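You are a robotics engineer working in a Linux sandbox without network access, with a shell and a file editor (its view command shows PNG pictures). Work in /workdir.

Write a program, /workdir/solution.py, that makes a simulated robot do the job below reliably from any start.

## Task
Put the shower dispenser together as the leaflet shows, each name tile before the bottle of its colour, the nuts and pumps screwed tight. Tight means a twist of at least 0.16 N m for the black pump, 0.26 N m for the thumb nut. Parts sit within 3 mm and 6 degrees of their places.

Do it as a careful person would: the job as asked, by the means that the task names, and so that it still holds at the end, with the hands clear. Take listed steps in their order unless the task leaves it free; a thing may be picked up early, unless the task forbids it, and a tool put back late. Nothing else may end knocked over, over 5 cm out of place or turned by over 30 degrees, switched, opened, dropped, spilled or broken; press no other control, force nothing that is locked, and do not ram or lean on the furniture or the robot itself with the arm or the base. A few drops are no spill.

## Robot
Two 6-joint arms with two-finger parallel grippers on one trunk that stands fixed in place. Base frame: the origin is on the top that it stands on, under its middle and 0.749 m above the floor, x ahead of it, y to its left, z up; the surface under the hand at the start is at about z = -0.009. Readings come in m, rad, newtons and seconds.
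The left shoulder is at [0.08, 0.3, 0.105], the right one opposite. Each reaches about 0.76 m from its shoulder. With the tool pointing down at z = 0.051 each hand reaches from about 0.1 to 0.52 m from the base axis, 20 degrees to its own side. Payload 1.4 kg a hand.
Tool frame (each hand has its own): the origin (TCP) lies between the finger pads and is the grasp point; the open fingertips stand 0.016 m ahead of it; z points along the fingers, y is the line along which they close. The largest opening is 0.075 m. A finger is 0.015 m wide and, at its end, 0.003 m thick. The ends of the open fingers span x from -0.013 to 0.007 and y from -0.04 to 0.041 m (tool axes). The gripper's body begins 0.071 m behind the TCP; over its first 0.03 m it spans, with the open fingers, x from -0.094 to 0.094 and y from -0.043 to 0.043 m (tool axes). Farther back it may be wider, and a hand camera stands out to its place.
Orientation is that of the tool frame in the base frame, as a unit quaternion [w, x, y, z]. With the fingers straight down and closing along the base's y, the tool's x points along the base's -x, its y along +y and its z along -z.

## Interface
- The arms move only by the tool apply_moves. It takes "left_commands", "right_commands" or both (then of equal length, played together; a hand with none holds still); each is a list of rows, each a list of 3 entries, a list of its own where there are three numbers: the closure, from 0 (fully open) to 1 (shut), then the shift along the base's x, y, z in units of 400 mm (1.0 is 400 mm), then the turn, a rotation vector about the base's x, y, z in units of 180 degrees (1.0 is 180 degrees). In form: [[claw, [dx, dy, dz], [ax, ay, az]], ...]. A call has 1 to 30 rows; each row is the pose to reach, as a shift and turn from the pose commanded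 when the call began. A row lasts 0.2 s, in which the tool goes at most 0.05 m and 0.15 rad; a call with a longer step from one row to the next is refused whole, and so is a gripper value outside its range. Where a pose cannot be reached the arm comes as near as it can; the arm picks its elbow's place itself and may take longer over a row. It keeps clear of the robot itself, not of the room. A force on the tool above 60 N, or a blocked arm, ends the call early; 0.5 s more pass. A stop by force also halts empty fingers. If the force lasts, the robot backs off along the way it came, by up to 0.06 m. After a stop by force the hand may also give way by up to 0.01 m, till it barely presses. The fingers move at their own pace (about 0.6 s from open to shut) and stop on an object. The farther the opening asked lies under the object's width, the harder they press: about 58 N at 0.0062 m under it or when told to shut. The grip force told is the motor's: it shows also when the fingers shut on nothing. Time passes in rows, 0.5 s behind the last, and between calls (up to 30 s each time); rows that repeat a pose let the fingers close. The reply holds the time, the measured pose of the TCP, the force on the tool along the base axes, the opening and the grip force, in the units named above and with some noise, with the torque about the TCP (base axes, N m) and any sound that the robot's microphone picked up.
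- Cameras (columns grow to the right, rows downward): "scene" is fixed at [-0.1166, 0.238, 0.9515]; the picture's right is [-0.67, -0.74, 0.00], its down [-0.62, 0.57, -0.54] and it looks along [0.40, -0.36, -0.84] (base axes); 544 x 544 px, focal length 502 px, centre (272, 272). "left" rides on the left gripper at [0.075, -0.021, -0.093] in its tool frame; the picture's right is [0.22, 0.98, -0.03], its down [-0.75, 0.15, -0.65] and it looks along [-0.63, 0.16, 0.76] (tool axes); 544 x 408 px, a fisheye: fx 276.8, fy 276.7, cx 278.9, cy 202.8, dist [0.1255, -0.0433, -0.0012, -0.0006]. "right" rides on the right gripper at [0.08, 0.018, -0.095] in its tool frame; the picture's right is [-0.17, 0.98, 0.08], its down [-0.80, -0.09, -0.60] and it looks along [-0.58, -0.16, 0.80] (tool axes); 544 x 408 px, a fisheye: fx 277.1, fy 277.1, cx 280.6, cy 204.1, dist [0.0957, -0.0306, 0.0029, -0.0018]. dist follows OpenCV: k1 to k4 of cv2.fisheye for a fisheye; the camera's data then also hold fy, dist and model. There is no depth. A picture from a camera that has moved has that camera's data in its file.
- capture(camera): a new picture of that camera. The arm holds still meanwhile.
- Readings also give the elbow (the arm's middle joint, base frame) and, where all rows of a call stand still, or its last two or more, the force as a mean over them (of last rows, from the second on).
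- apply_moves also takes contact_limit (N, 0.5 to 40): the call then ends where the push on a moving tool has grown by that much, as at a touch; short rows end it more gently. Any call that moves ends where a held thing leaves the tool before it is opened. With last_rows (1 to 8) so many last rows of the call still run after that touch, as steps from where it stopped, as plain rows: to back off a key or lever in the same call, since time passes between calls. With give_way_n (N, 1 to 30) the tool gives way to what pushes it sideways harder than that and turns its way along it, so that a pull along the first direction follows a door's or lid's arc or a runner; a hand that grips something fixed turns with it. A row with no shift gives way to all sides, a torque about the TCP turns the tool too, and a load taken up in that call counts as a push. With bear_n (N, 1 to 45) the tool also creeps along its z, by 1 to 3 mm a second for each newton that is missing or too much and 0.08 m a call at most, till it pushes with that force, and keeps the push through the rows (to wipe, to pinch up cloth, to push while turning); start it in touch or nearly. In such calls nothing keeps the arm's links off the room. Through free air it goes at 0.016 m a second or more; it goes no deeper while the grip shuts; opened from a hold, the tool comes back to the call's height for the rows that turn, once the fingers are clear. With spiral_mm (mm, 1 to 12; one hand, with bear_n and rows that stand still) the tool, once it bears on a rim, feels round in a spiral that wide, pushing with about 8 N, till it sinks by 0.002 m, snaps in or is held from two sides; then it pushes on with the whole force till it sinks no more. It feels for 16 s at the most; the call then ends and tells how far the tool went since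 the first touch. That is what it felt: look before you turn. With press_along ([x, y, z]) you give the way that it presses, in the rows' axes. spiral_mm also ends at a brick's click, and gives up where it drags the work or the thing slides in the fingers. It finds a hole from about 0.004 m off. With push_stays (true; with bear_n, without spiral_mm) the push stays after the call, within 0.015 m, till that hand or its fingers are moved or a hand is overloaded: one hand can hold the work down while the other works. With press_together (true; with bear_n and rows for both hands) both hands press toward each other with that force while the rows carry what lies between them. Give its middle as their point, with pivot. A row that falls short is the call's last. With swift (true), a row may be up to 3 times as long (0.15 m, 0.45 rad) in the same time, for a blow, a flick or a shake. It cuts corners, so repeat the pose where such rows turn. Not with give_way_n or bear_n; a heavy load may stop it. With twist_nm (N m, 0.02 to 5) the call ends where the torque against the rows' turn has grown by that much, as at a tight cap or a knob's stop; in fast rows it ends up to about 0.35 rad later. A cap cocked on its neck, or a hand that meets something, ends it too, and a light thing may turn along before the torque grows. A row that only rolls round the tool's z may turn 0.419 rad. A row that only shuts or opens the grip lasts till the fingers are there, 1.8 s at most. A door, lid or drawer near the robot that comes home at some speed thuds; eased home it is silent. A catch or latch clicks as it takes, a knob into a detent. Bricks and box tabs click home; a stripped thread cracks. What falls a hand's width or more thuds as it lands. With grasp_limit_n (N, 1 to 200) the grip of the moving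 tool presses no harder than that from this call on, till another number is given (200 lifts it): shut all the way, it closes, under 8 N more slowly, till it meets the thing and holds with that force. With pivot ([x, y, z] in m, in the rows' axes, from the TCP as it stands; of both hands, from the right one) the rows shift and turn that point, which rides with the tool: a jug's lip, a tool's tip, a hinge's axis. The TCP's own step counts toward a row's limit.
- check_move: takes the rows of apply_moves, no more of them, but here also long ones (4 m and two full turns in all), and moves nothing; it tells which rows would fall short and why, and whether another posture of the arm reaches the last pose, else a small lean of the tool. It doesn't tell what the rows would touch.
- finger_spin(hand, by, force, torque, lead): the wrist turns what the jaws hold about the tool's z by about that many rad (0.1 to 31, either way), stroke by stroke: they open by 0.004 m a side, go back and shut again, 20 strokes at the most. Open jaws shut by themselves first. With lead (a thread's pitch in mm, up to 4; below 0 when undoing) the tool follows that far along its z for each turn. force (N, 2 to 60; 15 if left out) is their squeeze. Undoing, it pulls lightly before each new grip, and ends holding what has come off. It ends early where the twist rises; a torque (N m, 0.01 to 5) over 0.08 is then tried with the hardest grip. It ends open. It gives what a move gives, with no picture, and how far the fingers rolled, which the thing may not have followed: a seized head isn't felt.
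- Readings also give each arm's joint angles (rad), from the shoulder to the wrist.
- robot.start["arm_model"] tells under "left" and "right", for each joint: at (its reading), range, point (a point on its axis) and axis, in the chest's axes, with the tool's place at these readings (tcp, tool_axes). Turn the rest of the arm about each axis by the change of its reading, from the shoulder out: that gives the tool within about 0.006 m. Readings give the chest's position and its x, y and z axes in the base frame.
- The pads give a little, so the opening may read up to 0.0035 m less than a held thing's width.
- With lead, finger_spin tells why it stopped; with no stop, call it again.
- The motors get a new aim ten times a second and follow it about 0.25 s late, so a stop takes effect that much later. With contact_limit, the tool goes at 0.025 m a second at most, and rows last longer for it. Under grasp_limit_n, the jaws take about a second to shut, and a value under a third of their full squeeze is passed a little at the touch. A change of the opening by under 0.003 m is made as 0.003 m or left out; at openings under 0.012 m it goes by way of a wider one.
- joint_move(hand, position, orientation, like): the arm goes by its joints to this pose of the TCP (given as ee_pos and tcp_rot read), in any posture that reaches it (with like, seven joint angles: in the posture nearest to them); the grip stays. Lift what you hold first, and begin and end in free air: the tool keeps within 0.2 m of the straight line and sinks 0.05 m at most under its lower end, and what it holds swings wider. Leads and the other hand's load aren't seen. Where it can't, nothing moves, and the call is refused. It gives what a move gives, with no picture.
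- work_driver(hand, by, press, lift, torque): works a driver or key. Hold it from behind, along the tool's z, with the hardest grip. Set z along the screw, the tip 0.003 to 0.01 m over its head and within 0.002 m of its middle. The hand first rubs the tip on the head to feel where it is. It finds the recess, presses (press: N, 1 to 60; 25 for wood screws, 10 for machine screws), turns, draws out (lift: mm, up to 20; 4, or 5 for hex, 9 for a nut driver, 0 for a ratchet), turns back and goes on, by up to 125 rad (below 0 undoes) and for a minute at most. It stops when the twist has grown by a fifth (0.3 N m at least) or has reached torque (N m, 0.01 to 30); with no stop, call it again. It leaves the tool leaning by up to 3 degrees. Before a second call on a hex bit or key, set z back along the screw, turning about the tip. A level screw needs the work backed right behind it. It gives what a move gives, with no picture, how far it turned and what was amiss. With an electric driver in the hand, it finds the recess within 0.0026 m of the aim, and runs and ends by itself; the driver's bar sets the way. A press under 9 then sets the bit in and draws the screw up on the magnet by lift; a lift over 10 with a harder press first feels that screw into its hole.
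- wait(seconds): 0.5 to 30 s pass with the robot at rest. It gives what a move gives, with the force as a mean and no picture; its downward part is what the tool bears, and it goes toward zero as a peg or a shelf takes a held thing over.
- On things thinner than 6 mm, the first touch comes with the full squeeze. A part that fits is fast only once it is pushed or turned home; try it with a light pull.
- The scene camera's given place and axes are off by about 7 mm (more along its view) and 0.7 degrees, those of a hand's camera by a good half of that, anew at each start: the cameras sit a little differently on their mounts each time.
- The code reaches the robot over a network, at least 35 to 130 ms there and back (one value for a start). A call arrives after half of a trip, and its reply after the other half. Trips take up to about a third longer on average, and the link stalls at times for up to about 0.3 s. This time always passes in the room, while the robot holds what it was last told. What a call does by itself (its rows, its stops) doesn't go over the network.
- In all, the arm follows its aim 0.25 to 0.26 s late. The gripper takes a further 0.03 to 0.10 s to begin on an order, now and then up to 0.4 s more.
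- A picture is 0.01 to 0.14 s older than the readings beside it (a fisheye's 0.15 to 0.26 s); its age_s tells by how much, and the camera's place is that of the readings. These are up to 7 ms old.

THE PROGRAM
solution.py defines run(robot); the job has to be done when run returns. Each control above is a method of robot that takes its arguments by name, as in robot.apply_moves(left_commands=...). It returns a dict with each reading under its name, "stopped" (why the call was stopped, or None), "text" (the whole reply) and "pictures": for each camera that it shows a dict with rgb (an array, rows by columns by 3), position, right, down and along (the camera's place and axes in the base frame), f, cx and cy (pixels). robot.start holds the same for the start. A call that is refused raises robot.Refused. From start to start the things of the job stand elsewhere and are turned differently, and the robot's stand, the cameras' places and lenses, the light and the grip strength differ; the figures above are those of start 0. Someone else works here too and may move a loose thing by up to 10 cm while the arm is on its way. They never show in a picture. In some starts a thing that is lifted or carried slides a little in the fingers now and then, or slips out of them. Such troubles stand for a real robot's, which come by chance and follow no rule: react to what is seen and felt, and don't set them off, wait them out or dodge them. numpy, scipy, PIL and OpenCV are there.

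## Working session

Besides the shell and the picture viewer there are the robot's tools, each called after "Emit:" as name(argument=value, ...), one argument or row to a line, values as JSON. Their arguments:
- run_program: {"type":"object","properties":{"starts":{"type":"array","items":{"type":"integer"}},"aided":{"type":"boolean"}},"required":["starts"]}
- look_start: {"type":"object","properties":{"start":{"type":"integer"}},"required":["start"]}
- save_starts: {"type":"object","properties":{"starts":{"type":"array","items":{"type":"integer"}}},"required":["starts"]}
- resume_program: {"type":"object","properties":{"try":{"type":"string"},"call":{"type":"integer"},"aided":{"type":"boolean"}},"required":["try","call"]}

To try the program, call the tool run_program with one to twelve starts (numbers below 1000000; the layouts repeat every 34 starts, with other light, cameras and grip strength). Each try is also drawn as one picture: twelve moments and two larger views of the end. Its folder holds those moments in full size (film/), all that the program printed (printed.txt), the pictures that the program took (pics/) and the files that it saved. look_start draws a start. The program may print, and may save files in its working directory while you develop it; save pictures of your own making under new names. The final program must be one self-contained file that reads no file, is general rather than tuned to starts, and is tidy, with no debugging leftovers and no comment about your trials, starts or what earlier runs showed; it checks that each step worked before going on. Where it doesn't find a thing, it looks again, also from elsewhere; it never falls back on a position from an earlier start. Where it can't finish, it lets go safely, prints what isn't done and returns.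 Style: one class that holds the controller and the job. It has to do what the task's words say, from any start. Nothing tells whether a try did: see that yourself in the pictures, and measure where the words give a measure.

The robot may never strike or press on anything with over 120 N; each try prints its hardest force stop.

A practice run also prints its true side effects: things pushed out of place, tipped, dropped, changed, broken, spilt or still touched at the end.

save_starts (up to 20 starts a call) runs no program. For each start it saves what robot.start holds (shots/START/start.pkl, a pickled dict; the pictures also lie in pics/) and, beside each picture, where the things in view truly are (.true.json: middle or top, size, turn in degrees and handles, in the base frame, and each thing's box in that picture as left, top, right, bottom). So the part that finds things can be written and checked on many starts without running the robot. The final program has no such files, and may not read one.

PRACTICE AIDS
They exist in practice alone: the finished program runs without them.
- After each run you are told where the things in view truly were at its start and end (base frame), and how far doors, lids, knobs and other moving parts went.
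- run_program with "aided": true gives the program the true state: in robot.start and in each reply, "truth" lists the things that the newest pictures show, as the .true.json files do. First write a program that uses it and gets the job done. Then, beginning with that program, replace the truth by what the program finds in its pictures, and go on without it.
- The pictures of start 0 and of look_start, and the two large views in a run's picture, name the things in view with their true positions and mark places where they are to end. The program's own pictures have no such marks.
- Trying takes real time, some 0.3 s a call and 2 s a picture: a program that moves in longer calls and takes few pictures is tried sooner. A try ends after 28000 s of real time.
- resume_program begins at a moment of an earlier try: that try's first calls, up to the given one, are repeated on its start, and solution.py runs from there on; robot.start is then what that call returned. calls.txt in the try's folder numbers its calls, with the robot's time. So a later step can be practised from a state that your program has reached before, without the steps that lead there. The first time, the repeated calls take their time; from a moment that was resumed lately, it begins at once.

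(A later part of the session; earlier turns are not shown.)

View /workdir/v/a.jpg

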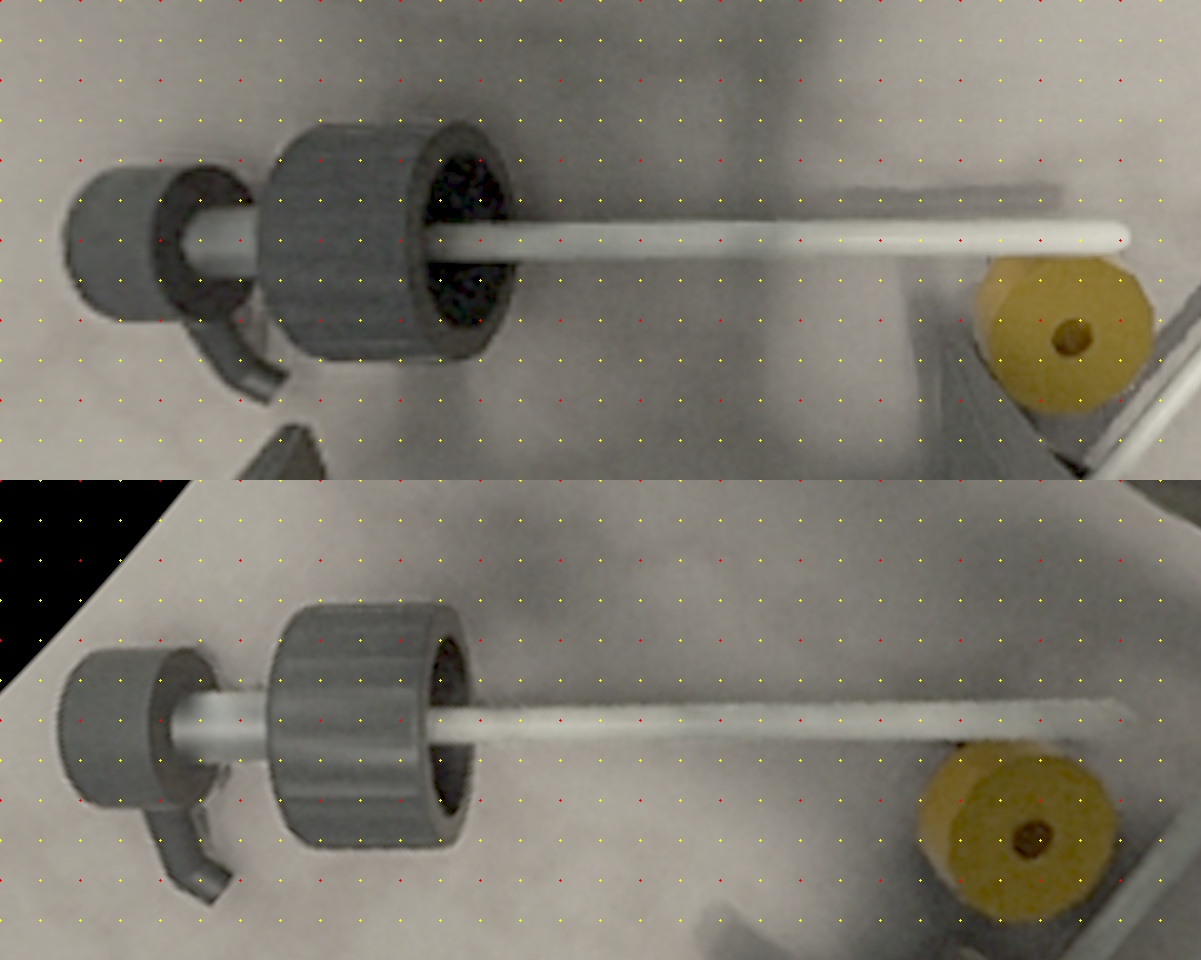

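```bash
cd /workdir && ls && wc -l src/* dev/*.py
```

```text
dev
lay.py
pics
runs
shots
solution.py
src
start0
v
   82 src/00_geometry.py
  102 src/10_arm.py
   88 src/20_shapes.py
  140 src/30_vision.py
   43 dev/ba1.py
   65 dev/ba2.py
   49 dev/ba3.py
   14 dev/ba4.py
   21 dev/cam.py
   19 dev/core.py
   42 dev/ex.py
   34 dev/g1.py
   15 dev/g2.py
   43 dev/kin.py
   24 dev/meas0.py
   48 dev/meas1.py
   12 dev/meas2.py
   14 dev/mont.py
  855 total
```

```bash
cd /workdir && cat src/00_geometry.py src/10_arm.py src/20_shapes.py src/30_vision.py
```

```text
"""Assemble the shower dispenser with two soft arms and their hand cameras.

The arms first look over the table and calibrate their joints and cameras on its
pattern. Parts are found and followed by fitting their outlines to the pictures.
Each part is then taken, carried and fitted in the order of the leaflet: bottles,
locking bar, thumb nuts, pumps, name tiles.

Poses are 4 x 4 matrices in the base frame; units are m, rad, N and s.
"""
import itertools
from types import SimpleNamespace as Record

import cv2
import numpy as np
from scipy.spatial.transform import Rotation

X, Y, Z = np.eye(3)
DEG = np.pi / 180


# ---------------------------------------------------------------- geometry

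def length(v):
    return np.sqrt(np.sum(np.square(v), axis=-1))


def unit(v):
    return v / (length(v)[..., None] + 1e-12)


def dot(a, b):
    return np.sum(a * b, axis=-1)


def shift(x=0.0, y=0.0, z=0.0):
    """Translation; the arguments may be arrays."""
    offset = np.stack(np.broadcast_arrays(x, y, z), -1)
    pose = np.tile(np.eye(4), offset.shape[:-1] + (1, 1))
    pose[..., :3, 3] = offset
    return pose


def turn(axis, angle):
    """Rotation about the axis "x", "y" or "z"; the angle may be an array."""
    i, j = {"x": (1, 2), "y": (2, 0), "z": (0, 1)}[axis]
    pose = np.tile(np.eye(4), np.shape(angle) + (1, 1))
    pose[..., i, i] = pose[..., j, j] = np.cos(angle)
    pose[..., j, i] = np.sin(angle)
    pose[..., i, j] = -np.sin(angle)
    return pose


def invert(pose):
    return np.linalg.inv(pose)


def apply(pose, points):
    """Points (n x 3) carried by one pose or by a stack of poses."""
    return points @ pose[..., :3, :3].swapaxes(-1, -2) + pose[..., None, :3, 3]


def nudge(pose, step):
    """The pose shifted by step[:3] and turned about its origin by step[3:]."""
    result = pose.copy()
    result[:3, 3] += step[:3]
    result[:3, :3] = Rotation.from_rotvec(step[3:]).as_matrix() @ pose[:3, :3]
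    return result


def gap(start, end):
    """The step for nudge that leads from one pose to another."""
    spin = Rotation.from_matrix(end[:3, :3] @ start[:3, :3].T).as_rotvec()
    return np.r_[end[:3, 3] - start[:3, 3], spin]


def yaw_of(pose):
    return np.arctan2(pose[1, 0], pose[0, 0])


def grid(*axes):
    """Every combination of the given values, one flat array for each axis."""
    return [a.ravel() for a in np.meshgrid(*axes, indexing="ij")]
# ---------------------------------------------------------------- the arms
# Joint angles q: swing, shoulder, elbow, wrist pitch, wrist yaw, roll.
# side is 1 for the left arm and -1 for the right one.

UPPER_ARM, FOREARM, WRIST, ELBOW_BEND = 0.264, 0.2522, 0.074, 0.2402
TCP_FROM_WRIST = np.array([0.044, 0.0, 0.1663])
FULL_OPENING = 0.075
# How far a joint's command must lead it to overcome its friction.
DEAD_BAND = np.array([0.55, 1.2, 1.25, 1.4, 1.0, 0.95]) * DEG
# Expected value and spread of what is calibrated: six joint offsets, four
# flexes under weight, three plays, and the camera's shift and turn on its mount.
TRIM_MEAN = np.r_[np.zeros(6), np.array([0.035, 0.03, 0.18, 0.2, 0.11, 0.05, 0.2]) * DEG, np.zeros(6)]
TRIM_SPREAD = np.r_[np.array([0.5, 0.6, 1, 1, 1.5, 3.5, 0.015, 0.03, 0.08, 0.1, 0.04, 0.08, 0.12]) * DEG,
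                    0.005, 0.003, 0.005, np.full(3, 0.3 * DEG)]


def arm_base(side):
    return np.array([0.06, 0.3 * side, 0.105])


def linkage(side, q):
    """A point on each joint's axis, these axes, and the tool's pose."""
    swing, shoulder, elbow, pitch, yaw, roll = np.moveaxis(np.asarray(q, float), -1, 0)
    plane = turn("z", swing)
    out, across = plane[..., :3, 0], plane[..., :3, 1]
    points = [arm_base(side) + 0 * out, arm_base(side) + 0.02 * out]
    for size, angle in ((UPPER_ARM, shoulder), (FOREARM, shoulder + elbow - ELBOW_BEND),
                        (WRIST, shoulder + elbow + pitch)):
        points.append(points[-1] + size * (np.sin(angle)[..., None] * out + np.cos(angle)[..., None] * Z))
    wrist = plane @ turn("y", shoulder + elbow + pitch)
    tool = wrist @ turn("x", yaw) @ turn("z", roll)
    tool[..., :3, 3] = points[-1] + tool[..., :3, :3] @ TCP_FROM_WRIST
    axes = [plane[..., :3, 2], across, across, across, wrist[..., :3, 0], tool[..., :3, 2]]
    return np.stack(points + points[-1:], -2), np.stack(axes, -2), tool


def tool_pose(side, q):
    return linkage(side, q)[2]


def joint_angles(side, tool):
    """Inverse kinematics, elbow up; NaN where the pose is too far away."""
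    wrist = tool[..., :3, 3] - tool[..., :3, :3] @ TCP_FROM_WRIST - arm_base(side)
    swing = np.arctan2(wrist[..., 1], wrist[..., 0])
    local = turn("z", -swing) @ tool
    slope = np.arctan2(local[..., 0, 2], local[..., 2, 2]) % (2 * np.pi)
    out = length(wrist[..., :2]) - 0.02 - WRIST * np.sin(slope)
    up = wrist[..., 2] - WRIST * np.cos(slope)
    cosine = (out ** 2 + up ** 2 - UPPER_ARM ** 2 - FOREARM ** 2) / (2 * UPPER_ARM * FOREARM)
    bend = np.arccos(np.where(np.abs(cosine) <= 1, cosine, np.nan))
    shoulder = np.arctan2(out, up) - np.arctan2(FOREARM * np.sin(bend), UPPER_ARM + FOREARM * cosine)
    return np.stack([swing, shoulder, bend + ELBOW_BEND, slope - shoulder - bend - ELBOW_BEND,
                     -np.arcsin(np.clip(local[..., 1, 2], -1, 1)),
                     np.arctan2(local[..., 1, 0], local[..., 1, 1])], -1)


def jacobian(side, q, point):
    """Shift (rows 0-2) and turn (rows 3-5) of a point of the hand for each joint."""
    points, axes, _ = linkage(side, q)
    return np.r_[np.cross(axes, point - points).T, axes.T]


def error_terms(side, q, heading):
    """Matrix from the joint trims to the true joint angles less the readings."""
    points, axes, tool = linkage(side, q)
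    masses = ((1.47, points[1:3].mean(0)), (0.98, points[2:4].mean(0)), (0.47, points[4]),
              (0.4, points[4] + 0.036 * tool[:3, 2]), (0.7, points[4] + tool[:3, :3] @ [0.005, 0, 0.07]))
    load = np.zeros(6)
    for link, (mass, centre) in enumerate(masses, 2):
        load[:link] -= 9.81 * mass * dot(axes, np.cross(centre - points, Z))[:link]
    play = np.diag([-heading, 0, 0, np.tanh(load[3] / 0.1), np.tanh(load[4] / 0.1), 0])
    return np.c_[np.eye(6), np.diag(load)[:, 1:5], play[:, [0, 3, 4]]]


def finger_balls(opening):
    """Balls (x, y, z, radius) that fill the two fingers, in the tool frame."""
    rows = ((0.0135, 0.0025, (-0.009, 0.002)), (0.006, 0.003, (-0.016, -0.008, 0.002)),
            (-0.003, 0.0035, (-0.022, -0.011, 0.001)), (-0.013, 0.0045, (-0.03, -0.015, 0)),
            (-0.025, 0.006, (-0.039, -0.02, -0.002)), (-0.039, 0.009, (-0.049, -0.027, -0.005)),
            (-0.057, 0.013, (-0.07, -0.05, -0.028, -0.008)), (-0.068, 0.009, (-0.092,)))
    return np.array([(x, sign * (opening / 2 + radius), z, radius)
                     for sign in (1, -1) for z, radius, places in rows for x in places])


def hand_balls(side, opening):
    """Balls that fill the fingers, the gripper's body and its camera."""
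    plate = [(x, y, -0.084, 0.014) for x in (-0.083, -0.058, -0.033, -0.008) for y in (-0.03, 0, 0.03)]
    motor = [(-0.044, 0, z, 0.033) for z in (-0.11, -0.14, -0.175)]
    stalk = [(x, -0.2 * x * side, -0.122, 0.012) for x in (0, 0.025, 0.05)]
    return np.r_[finger_balls(opening), plate, motor, stalk, [(0.087, -0.017 * side, -0.108, 0.024)]]


def link_balls(points, axes):
    """Balls that fill the arm from the shoulder to the wrist, in the base frame."""
    shoulder, elbow, knuckle, wrist = (points[..., i, :] for i in range(1, 5))
    crown = elbow + 0.06 * unit(np.cross(knuckle - elbow, axes[..., 1, :]))
    centres = ([shoulder + k * (elbow - shoulder) for k in (0.3, 0.53, 0.76, 1)]
               + [crown + k * (knuckle - crown) for k in (0.15, 0.36, 0.57, 0.78, 1)]
               + [wrist + 0.07 * unit(np.cross(wrist - knuckle, axes[..., 1, :]))])
    centres = np.stack(centres, -2)
    radii = np.array([0.042, 0.042, 0.042, 0.055, 0.055, 0.04, 0.04, 0.04, 0.045, 0.042])
    return np.concatenate([centres, np.broadcast_to(radii[:, None], centres.shape[:-1] + (1,))], -1)
# ---------------------------------------------------------------- shapes
# A piece is a pair (solids, edges).
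# A solid is a row: centre, half sizes, 1 for a cylinder along z or 0 for a box.
# An edge sample is a row: point, tangent (anticlockwise round its face), normal of
# its face, normal of the face beyond, rounding radius, and the colour weights by
# which the inside stands out from the outside (zero if that isn't known).

ANY, DARK, LIGHT, YELLOW = (0, 0, 0), (-0.58, -0.58, -0.58), (0.58, 0.58, 0.58), (0.7, 0.35, -1.05)


def edge_rows(points, tangent, face, beyond, rounding, contrast):
    columns = [np.broadcast_to(c, points.shape) for c in (points, tangent, face, beyond)]
    return np.c_[np.hstack(columns), np.full(len(points), rounding), np.broadcast_to(contrast, points.shape)]


def line(start, end, face, beyond, step, rounding=0.0, contrast=ANY):
    start, end = np.asarray(start, float), np.asarray(end, float)
    count = max(1, round(length(end - start) / step))
    points = start + (np.arange(count)[:, None] + 0.5) / count * (end - start)
    return edge_rows(points, unit(end - start), face, beyond, rounding, contrast)


def rim(centre, radius, facing=1, contrast=DARK, flat=True, count=16):
    """A circle that faces up or down: a hole in a face (flat) or a cylinder's end."""
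    radial = turn("z", np.arange(count) * 2 * np.pi / count)[:, :3, 0]
    points, face, tangent = centre + radius * radial, facing * Z, np.cross(facing * Z, radial)
    edges = edge_rows(points, tangent, face, face if flat else radial, 0, contrast)
    if not flat:
        edges = np.r_[edges, edge_rows(points, -tangent, radial, face, 0, contrast)]
    return np.zeros((0, 7)), edges


def recess(centre, size_x, size_y, step, contrast=DARK):
    """The rim of a rectangular recess in a face that looks up."""
    corners = centre + np.array([(1, 1, 0), (-1, 1, 0), (-1, -1, 0), (1, -1, 0)]) * [size_x / 2, size_y / 2, 0]
    return np.zeros((0, 7)), np.vstack([line(corners[i - 1], corners[i], Z, Z, step, 0, contrast) for i in range(4)])


def box(centre, size, step, rounding=0.0, contrast=ANY):
    half = np.array(size) / 2
    edges = []
    for face, beyond in itertools.permutations([X, Y, Z, -X, -Y, -Z], 2):
        along = np.cross(face, beyond) * (half - rounding)
        if along.any():
            middle = centre + (face + beyond) * (half - rounding)
            edges.append(line(middle - along, middle + along, face, beyond, step, rounding, contrast))
    return np.array([[*centre, *half, 0]]), np.vstack(edges)


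def cylinder(x, y, bottom, top, radius, step, contrast=ANY, ends=(1, -1), count=16):
    low, high = np.array([x, y, bottom]), np.array([x, y, top])
    edges = [line(a, b, 0 * Z, 0 * Z, step, radius, contrast) for a, b in ((low, high), (high, low))]
    edges += [rim(high if end > 0 else low, radius, end, contrast, False, count)[1] for end in ends]
    return np.array([[*(low + high) / 2, radius, radius, (top - bottom) / 2, 1]]), np.vstack(edges)


def make_shape(pieces, scale=1.0):
    solids, edges = (np.vstack(rows) for rows in zip(*pieces))
    solids[:, :6] *= scale
    edges[:, [0, 1, 2, 12]] *= scale
    return Record(solids=solids, edges=edges, low=(solids[:, :3] - solids[:, 3:6]).min(0),
                  high=(solids[:, :3] + solids[:, 3:6]).max(0))


def distance_to(shape, points):
    """Signed distance of points (in the shape's frame) from the shape."""
    nearest = np.full(len(points), np.inf)
    for solid in shape.solids:
        outside = np.abs(points - solid[:3]) - solid[3:6]
        if solid[6]:
            outside = np.c_[length(points[:, :2] - solid[:2]) - solid[3], outside[:, 2]]
        nearest = np.minimum(nearest, length(np.maximum(outside, 0)) + np.minimum(outside.max(1), 0))
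    return nearest


def hidden_by(shape, pose, eye, points, margin):
    """Which points the shape, grown by the margin, hides from the eye."""
    origin = (eye - pose[:3, 3]) @ pose[:3, :3] - shape.solids[:, :3]
    ray = ((points - eye) @ pose[:3, :3] + 1e-9)[:, None]
    half = np.maximum(shape.solids[:, 3:6] + margin, 1e-4)
    middle, spread = -origin / ray, np.abs(half / ray)
    enter, leave = (middle - spread).max(-1), (middle + spread).min(-1)
    square = dot(ray[..., :2], ray[..., :2])
    middle = -dot(ray[..., :2], origin[:, :2]) / square
    spread = middle ** 2 - (dot(origin[:, :2], origin[:, :2]) - half[:, 0] ** 2) / square
    spread = np.where(shape.solids[:, 6] > 0, np.sqrt(np.maximum(spread, 0)), np.inf)
    enter, leave = np.maximum(enter, middle - spread), np.minimum(leave, middle + spread)
    return ((enter < leave) & (leave > 0) & ((leave if margin > 0 else enter) < 1)).any(1)
# ---------------------------------------------------------------- pictures

def make_view(picture):
    """A picture with its lens and its camera's pose as the robot reads it."""
    pose = shift(*picture["position"])
    left, _, right = np.linalg.svd(np.c_[picture["right"], picture["down"], picture["along"]])
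    pose[:3, :3] = left @ right
    return Record(rgb=cv2.GaussianBlur(np.asarray(picture["rgb"], np.uint8), (0, 0), 0.6), pose=pose,
                  focal=np.array([picture["f"], picture["fy"]]),
                  centre=np.array([picture["cx"], picture["cy"]]), bend=np.r_[picture["dist"][::-1], 1])


def project(view, points):
    local = (points - view.pose[:3, 3]) @ view.pose[:3, :3]
    aside = length(local[..., :2]) + 1e-12
    angle = np.arctan2(aside, local[..., 2])
    radius = angle * np.polyval(view.bend, np.minimum(angle ** 2, 2))
    return local[..., :2] * (radius / aside)[..., None] * view.focal + view.centre


def sample(image, pixels, mode=cv2.INTER_LINEAR):
    """The image at an array of pixel positions; zero outside it."""
    if not pixels.size:
        return np.zeros(pixels.shape[:-1] + image.shape[2:], image.dtype)
    values = cv2.remap(image, pixels.astype(np.float32).reshape(len(pixels), -1, 2), None, mode)
    return values.reshape(pixels.shape[:-1] + image.shape[2:])


def free_mask(view, tool, opening):
    """Non-zero where the picture shows neither the hand nor its own border."""
    mask = np.zeros(view.rgb.shape[:2], np.uint8)
    mask[3:-3, 3:-3] = 1
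    rows, columns = np.indices(mask.shape)
    mask[np.hypot(columns - view.centre[0], rows - view.centre[1]) > 1.1 * view.focal[0]] = 0
    sections = ((0.017, -0.013, 0.004), (-0.018, -0.04, 0.008), (-0.06, -0.1, 0.024), (-0.08, -0.1, 0.024))
    hulls = [[(x, sign * (opening / 2 + y), z) for z, back, thick in pair for x in (back, 0.005) for y in (0, thick)]
             for sign in (1, -1) for pair in zip(sections, sections[1:])]
    hulls.append(list(itertools.product((-0.1, 0.005), (-0.06, 0, 0.06), (-0.06, -0.2))))
    for hull in hulls:
        outline = cv2.convexHull(project(view, apply(tool, np.array(hull))).round().astype(np.int32))
        cv2.fillConvexPoly(mask, outline, 0)
    return cv2.erode(mask, np.ones((7, 7), np.uint8))


def in_sight(view, points, blockers=()):
    """Which points the view shows, given things (shape, pose) that may hide them."""
    seen = sample(view.free, project(view, points), cv2.INTER_NEAREST) > 0
    for shape, pose in blockers:
        if seen.any():
            seen[seen] = ~hidden_by(shape, pose, view.pose[:3, 3], points[seen], 0.0015)
    return seen


def outline(view, shape, pose, blockers=()):
    """The shape's visible edge points, their outward normals in the picture and their contrasts."""
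    eye = (view.pose[:3, 3] - pose[:3, 3]) @ pose[:3, :3]
    points, tangent, face, beyond, rounding, contrast = np.split(shape.edges, [3, 6, 9, 12, 13], 1)
    toward = unit(eye - points)
    outward = np.cross(tangent, toward)
    crease = (dot(beyond, toward) > 0) & (dot(beyond, face) < 0.5)
    seen = (dot(face, toward) >= 0) & (length(outward) > 0.3) & ~(crease & (rounding[:, 0] > 0))
    seen &= ~(crease & ((dot(beyond, toward) > dot(face, toward)) | contrast.any(1)))
    outward = unit(outward)
    local = points + rounding * outward
    world = apply(pose, local)
    seen[seen] = in_sight(view, world[seen], blockers)
    seen[seen] = ~hidden_by(shape, pose, view.pose[:3, 3], world[seen], -0.0018)
    pixels = project(view, world[seen])
    along = unit(project(view, apply(pose, local[seen] + 1e-4 * tangent[seen])) - pixels)
    return Record(view=view, points=local[seen], pixels=pixels, along=along,
                  normals=along[:, ::-1] * [-1, 1], contrast=contrast[seen], index=np.flatnonzero(seen))


def edge_strength(trace, offsets):
    """For each edge point, how much the picture looks like that edge at offsets along its normal."""
    steps = np.r_[offsets[0] - 1, offsets[0] - 0.5, offsets, offsets[-1] + 0.5, offsets[-1] + 1]
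    pixels = trace.pixels[:, None] + steps[:, None] * trace.normals[:, None]
    lanes = np.array([sample(trace.view.rgb, pixels + k * trace.along[:, None]) for k in (-1.5, 0, 1.5)], np.float32)
    lanes /= lanes.mean((0, 2), keepdims=True) + 20
    profile = lanes.mean(0)
    across = profile[:, :-4] - profile[:, 4:]
    lengthwise = length(lanes[0] - lanes[2])[:, 2:-2] / 1.5
    strength = np.where(trace.contrast.any(1)[:, None], dot(across, trace.contrast[:, None]), length(across))
    free = sample(trace.view.free, pixels[:, 2:-2], cv2.INTER_NEAREST)
    return np.maximum(strength - lengthwise, 0) * free


def edge_candidates(trace, reach, keep=3):
    """Offsets (px) and weights of the best few edges near each edge point."""
    offsets = np.arange(-np.ceil(reach), np.ceil(reach) + 0.1, 0.5)
    strength = edge_strength(trace, offsets)
    before, at, after = strength[:, :-2], strength[:, 1:-1], strength[:, 2:]
    peaks = np.where((at > before) & (at >= after) & (np.minimum(before, after) > 0), at, 0)
    places = offsets[1:-1] + 0.25 * (after - before) / np.maximum(2 * at - before - after, 1e-6) * (peaks > 0)
    best = np.argsort(-peaks, 1)[:, :keep]
    peaks = np.take_along_axis(peaks, best, 1)
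    weights = peaks ** 2 / (peaks ** 2 + 0.06 ** 2) * np.sqrt(peaks / (peaks[:, :1] + 1e-9))
    return np.take_along_axis(places, best, 1), weights


def agreement(trace):
    """For each edge point, from 0 to 1, how well an edge in the picture bears it out."""
    places, weights = edge_candidates(trace, 3)
    return (weights * np.exp(-(places / 1.3) ** 2)).max(1)


def fit_outline(views, shape, pose, spread, reaches, blockers=()):
    """Move the shape until its outline lies on edges of the pictures.

    spread (6 x n) spans the likely steps from the given pose; reaches (m) says how
    far to look for edges in each round. Returns the pose, the share of the outline
    that was found, and the number of edge points in sight.
    """
    moved = np.zeros(spread.shape[1])
    start = pose
    for reach in reaches:
        traces = [t for t in (outline(v, shape, pose, blockers) for v in views) if len(t.points) > 3]
        for trace in traces:
            world = apply(pose, trace.points)
            trace.reach = max(2.0, reach * trace.view.focal[0] / length(world - trace.view.pose[:3, 3]).mean())
            trace.places, trace.weights = edge_candidates(trace, trace.reach)
            slope = np.stack([dot(project(trace.view, world + 1e-4 * axis) - trace.pixels, trace.normals)
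                              for axis in (X, Y, Z)], 1) / 1e-4
            trace.slope = np.c_[slope, np.cross(world - pose[:3, 3], slope)] @ spread
            trace.reach = np.full((len(world), 1), trace.reach)
        if not traces:
            return start, 0.0, 0
        slope, places, weights, span = (np.vstack([getattr(t, name) for t in traces])
                                        for name in ("slope", "places", "weights", "reach"))
        step = np.zeros_like(moved)
        for share in (0.7, 0.5, 0.35, 0.25, 0.25):
            width = np.maximum(share * span, 0.7)
            pull = weights * np.exp(-0.5 * ((places - (slope @ step)[:, None]) / width) ** 2)
            pull /= (pull.sum(1, keepdims=True) + 0.3) * width ** 2
            step = np.linalg.solve(slope.T @ (slope * pull.sum(1)[:, None]) + np.eye(len(step)),
                                   slope.T @ dot(pull, places) - moved)
        moved += step
        pose = nudge(start, spread @ moved)
    found = np.concatenate([agreement(outline(v, shape, pose, blockers)) for v in views] + [[]])
    return pose, found.sum() / max(len(found), 1), len(found)
```

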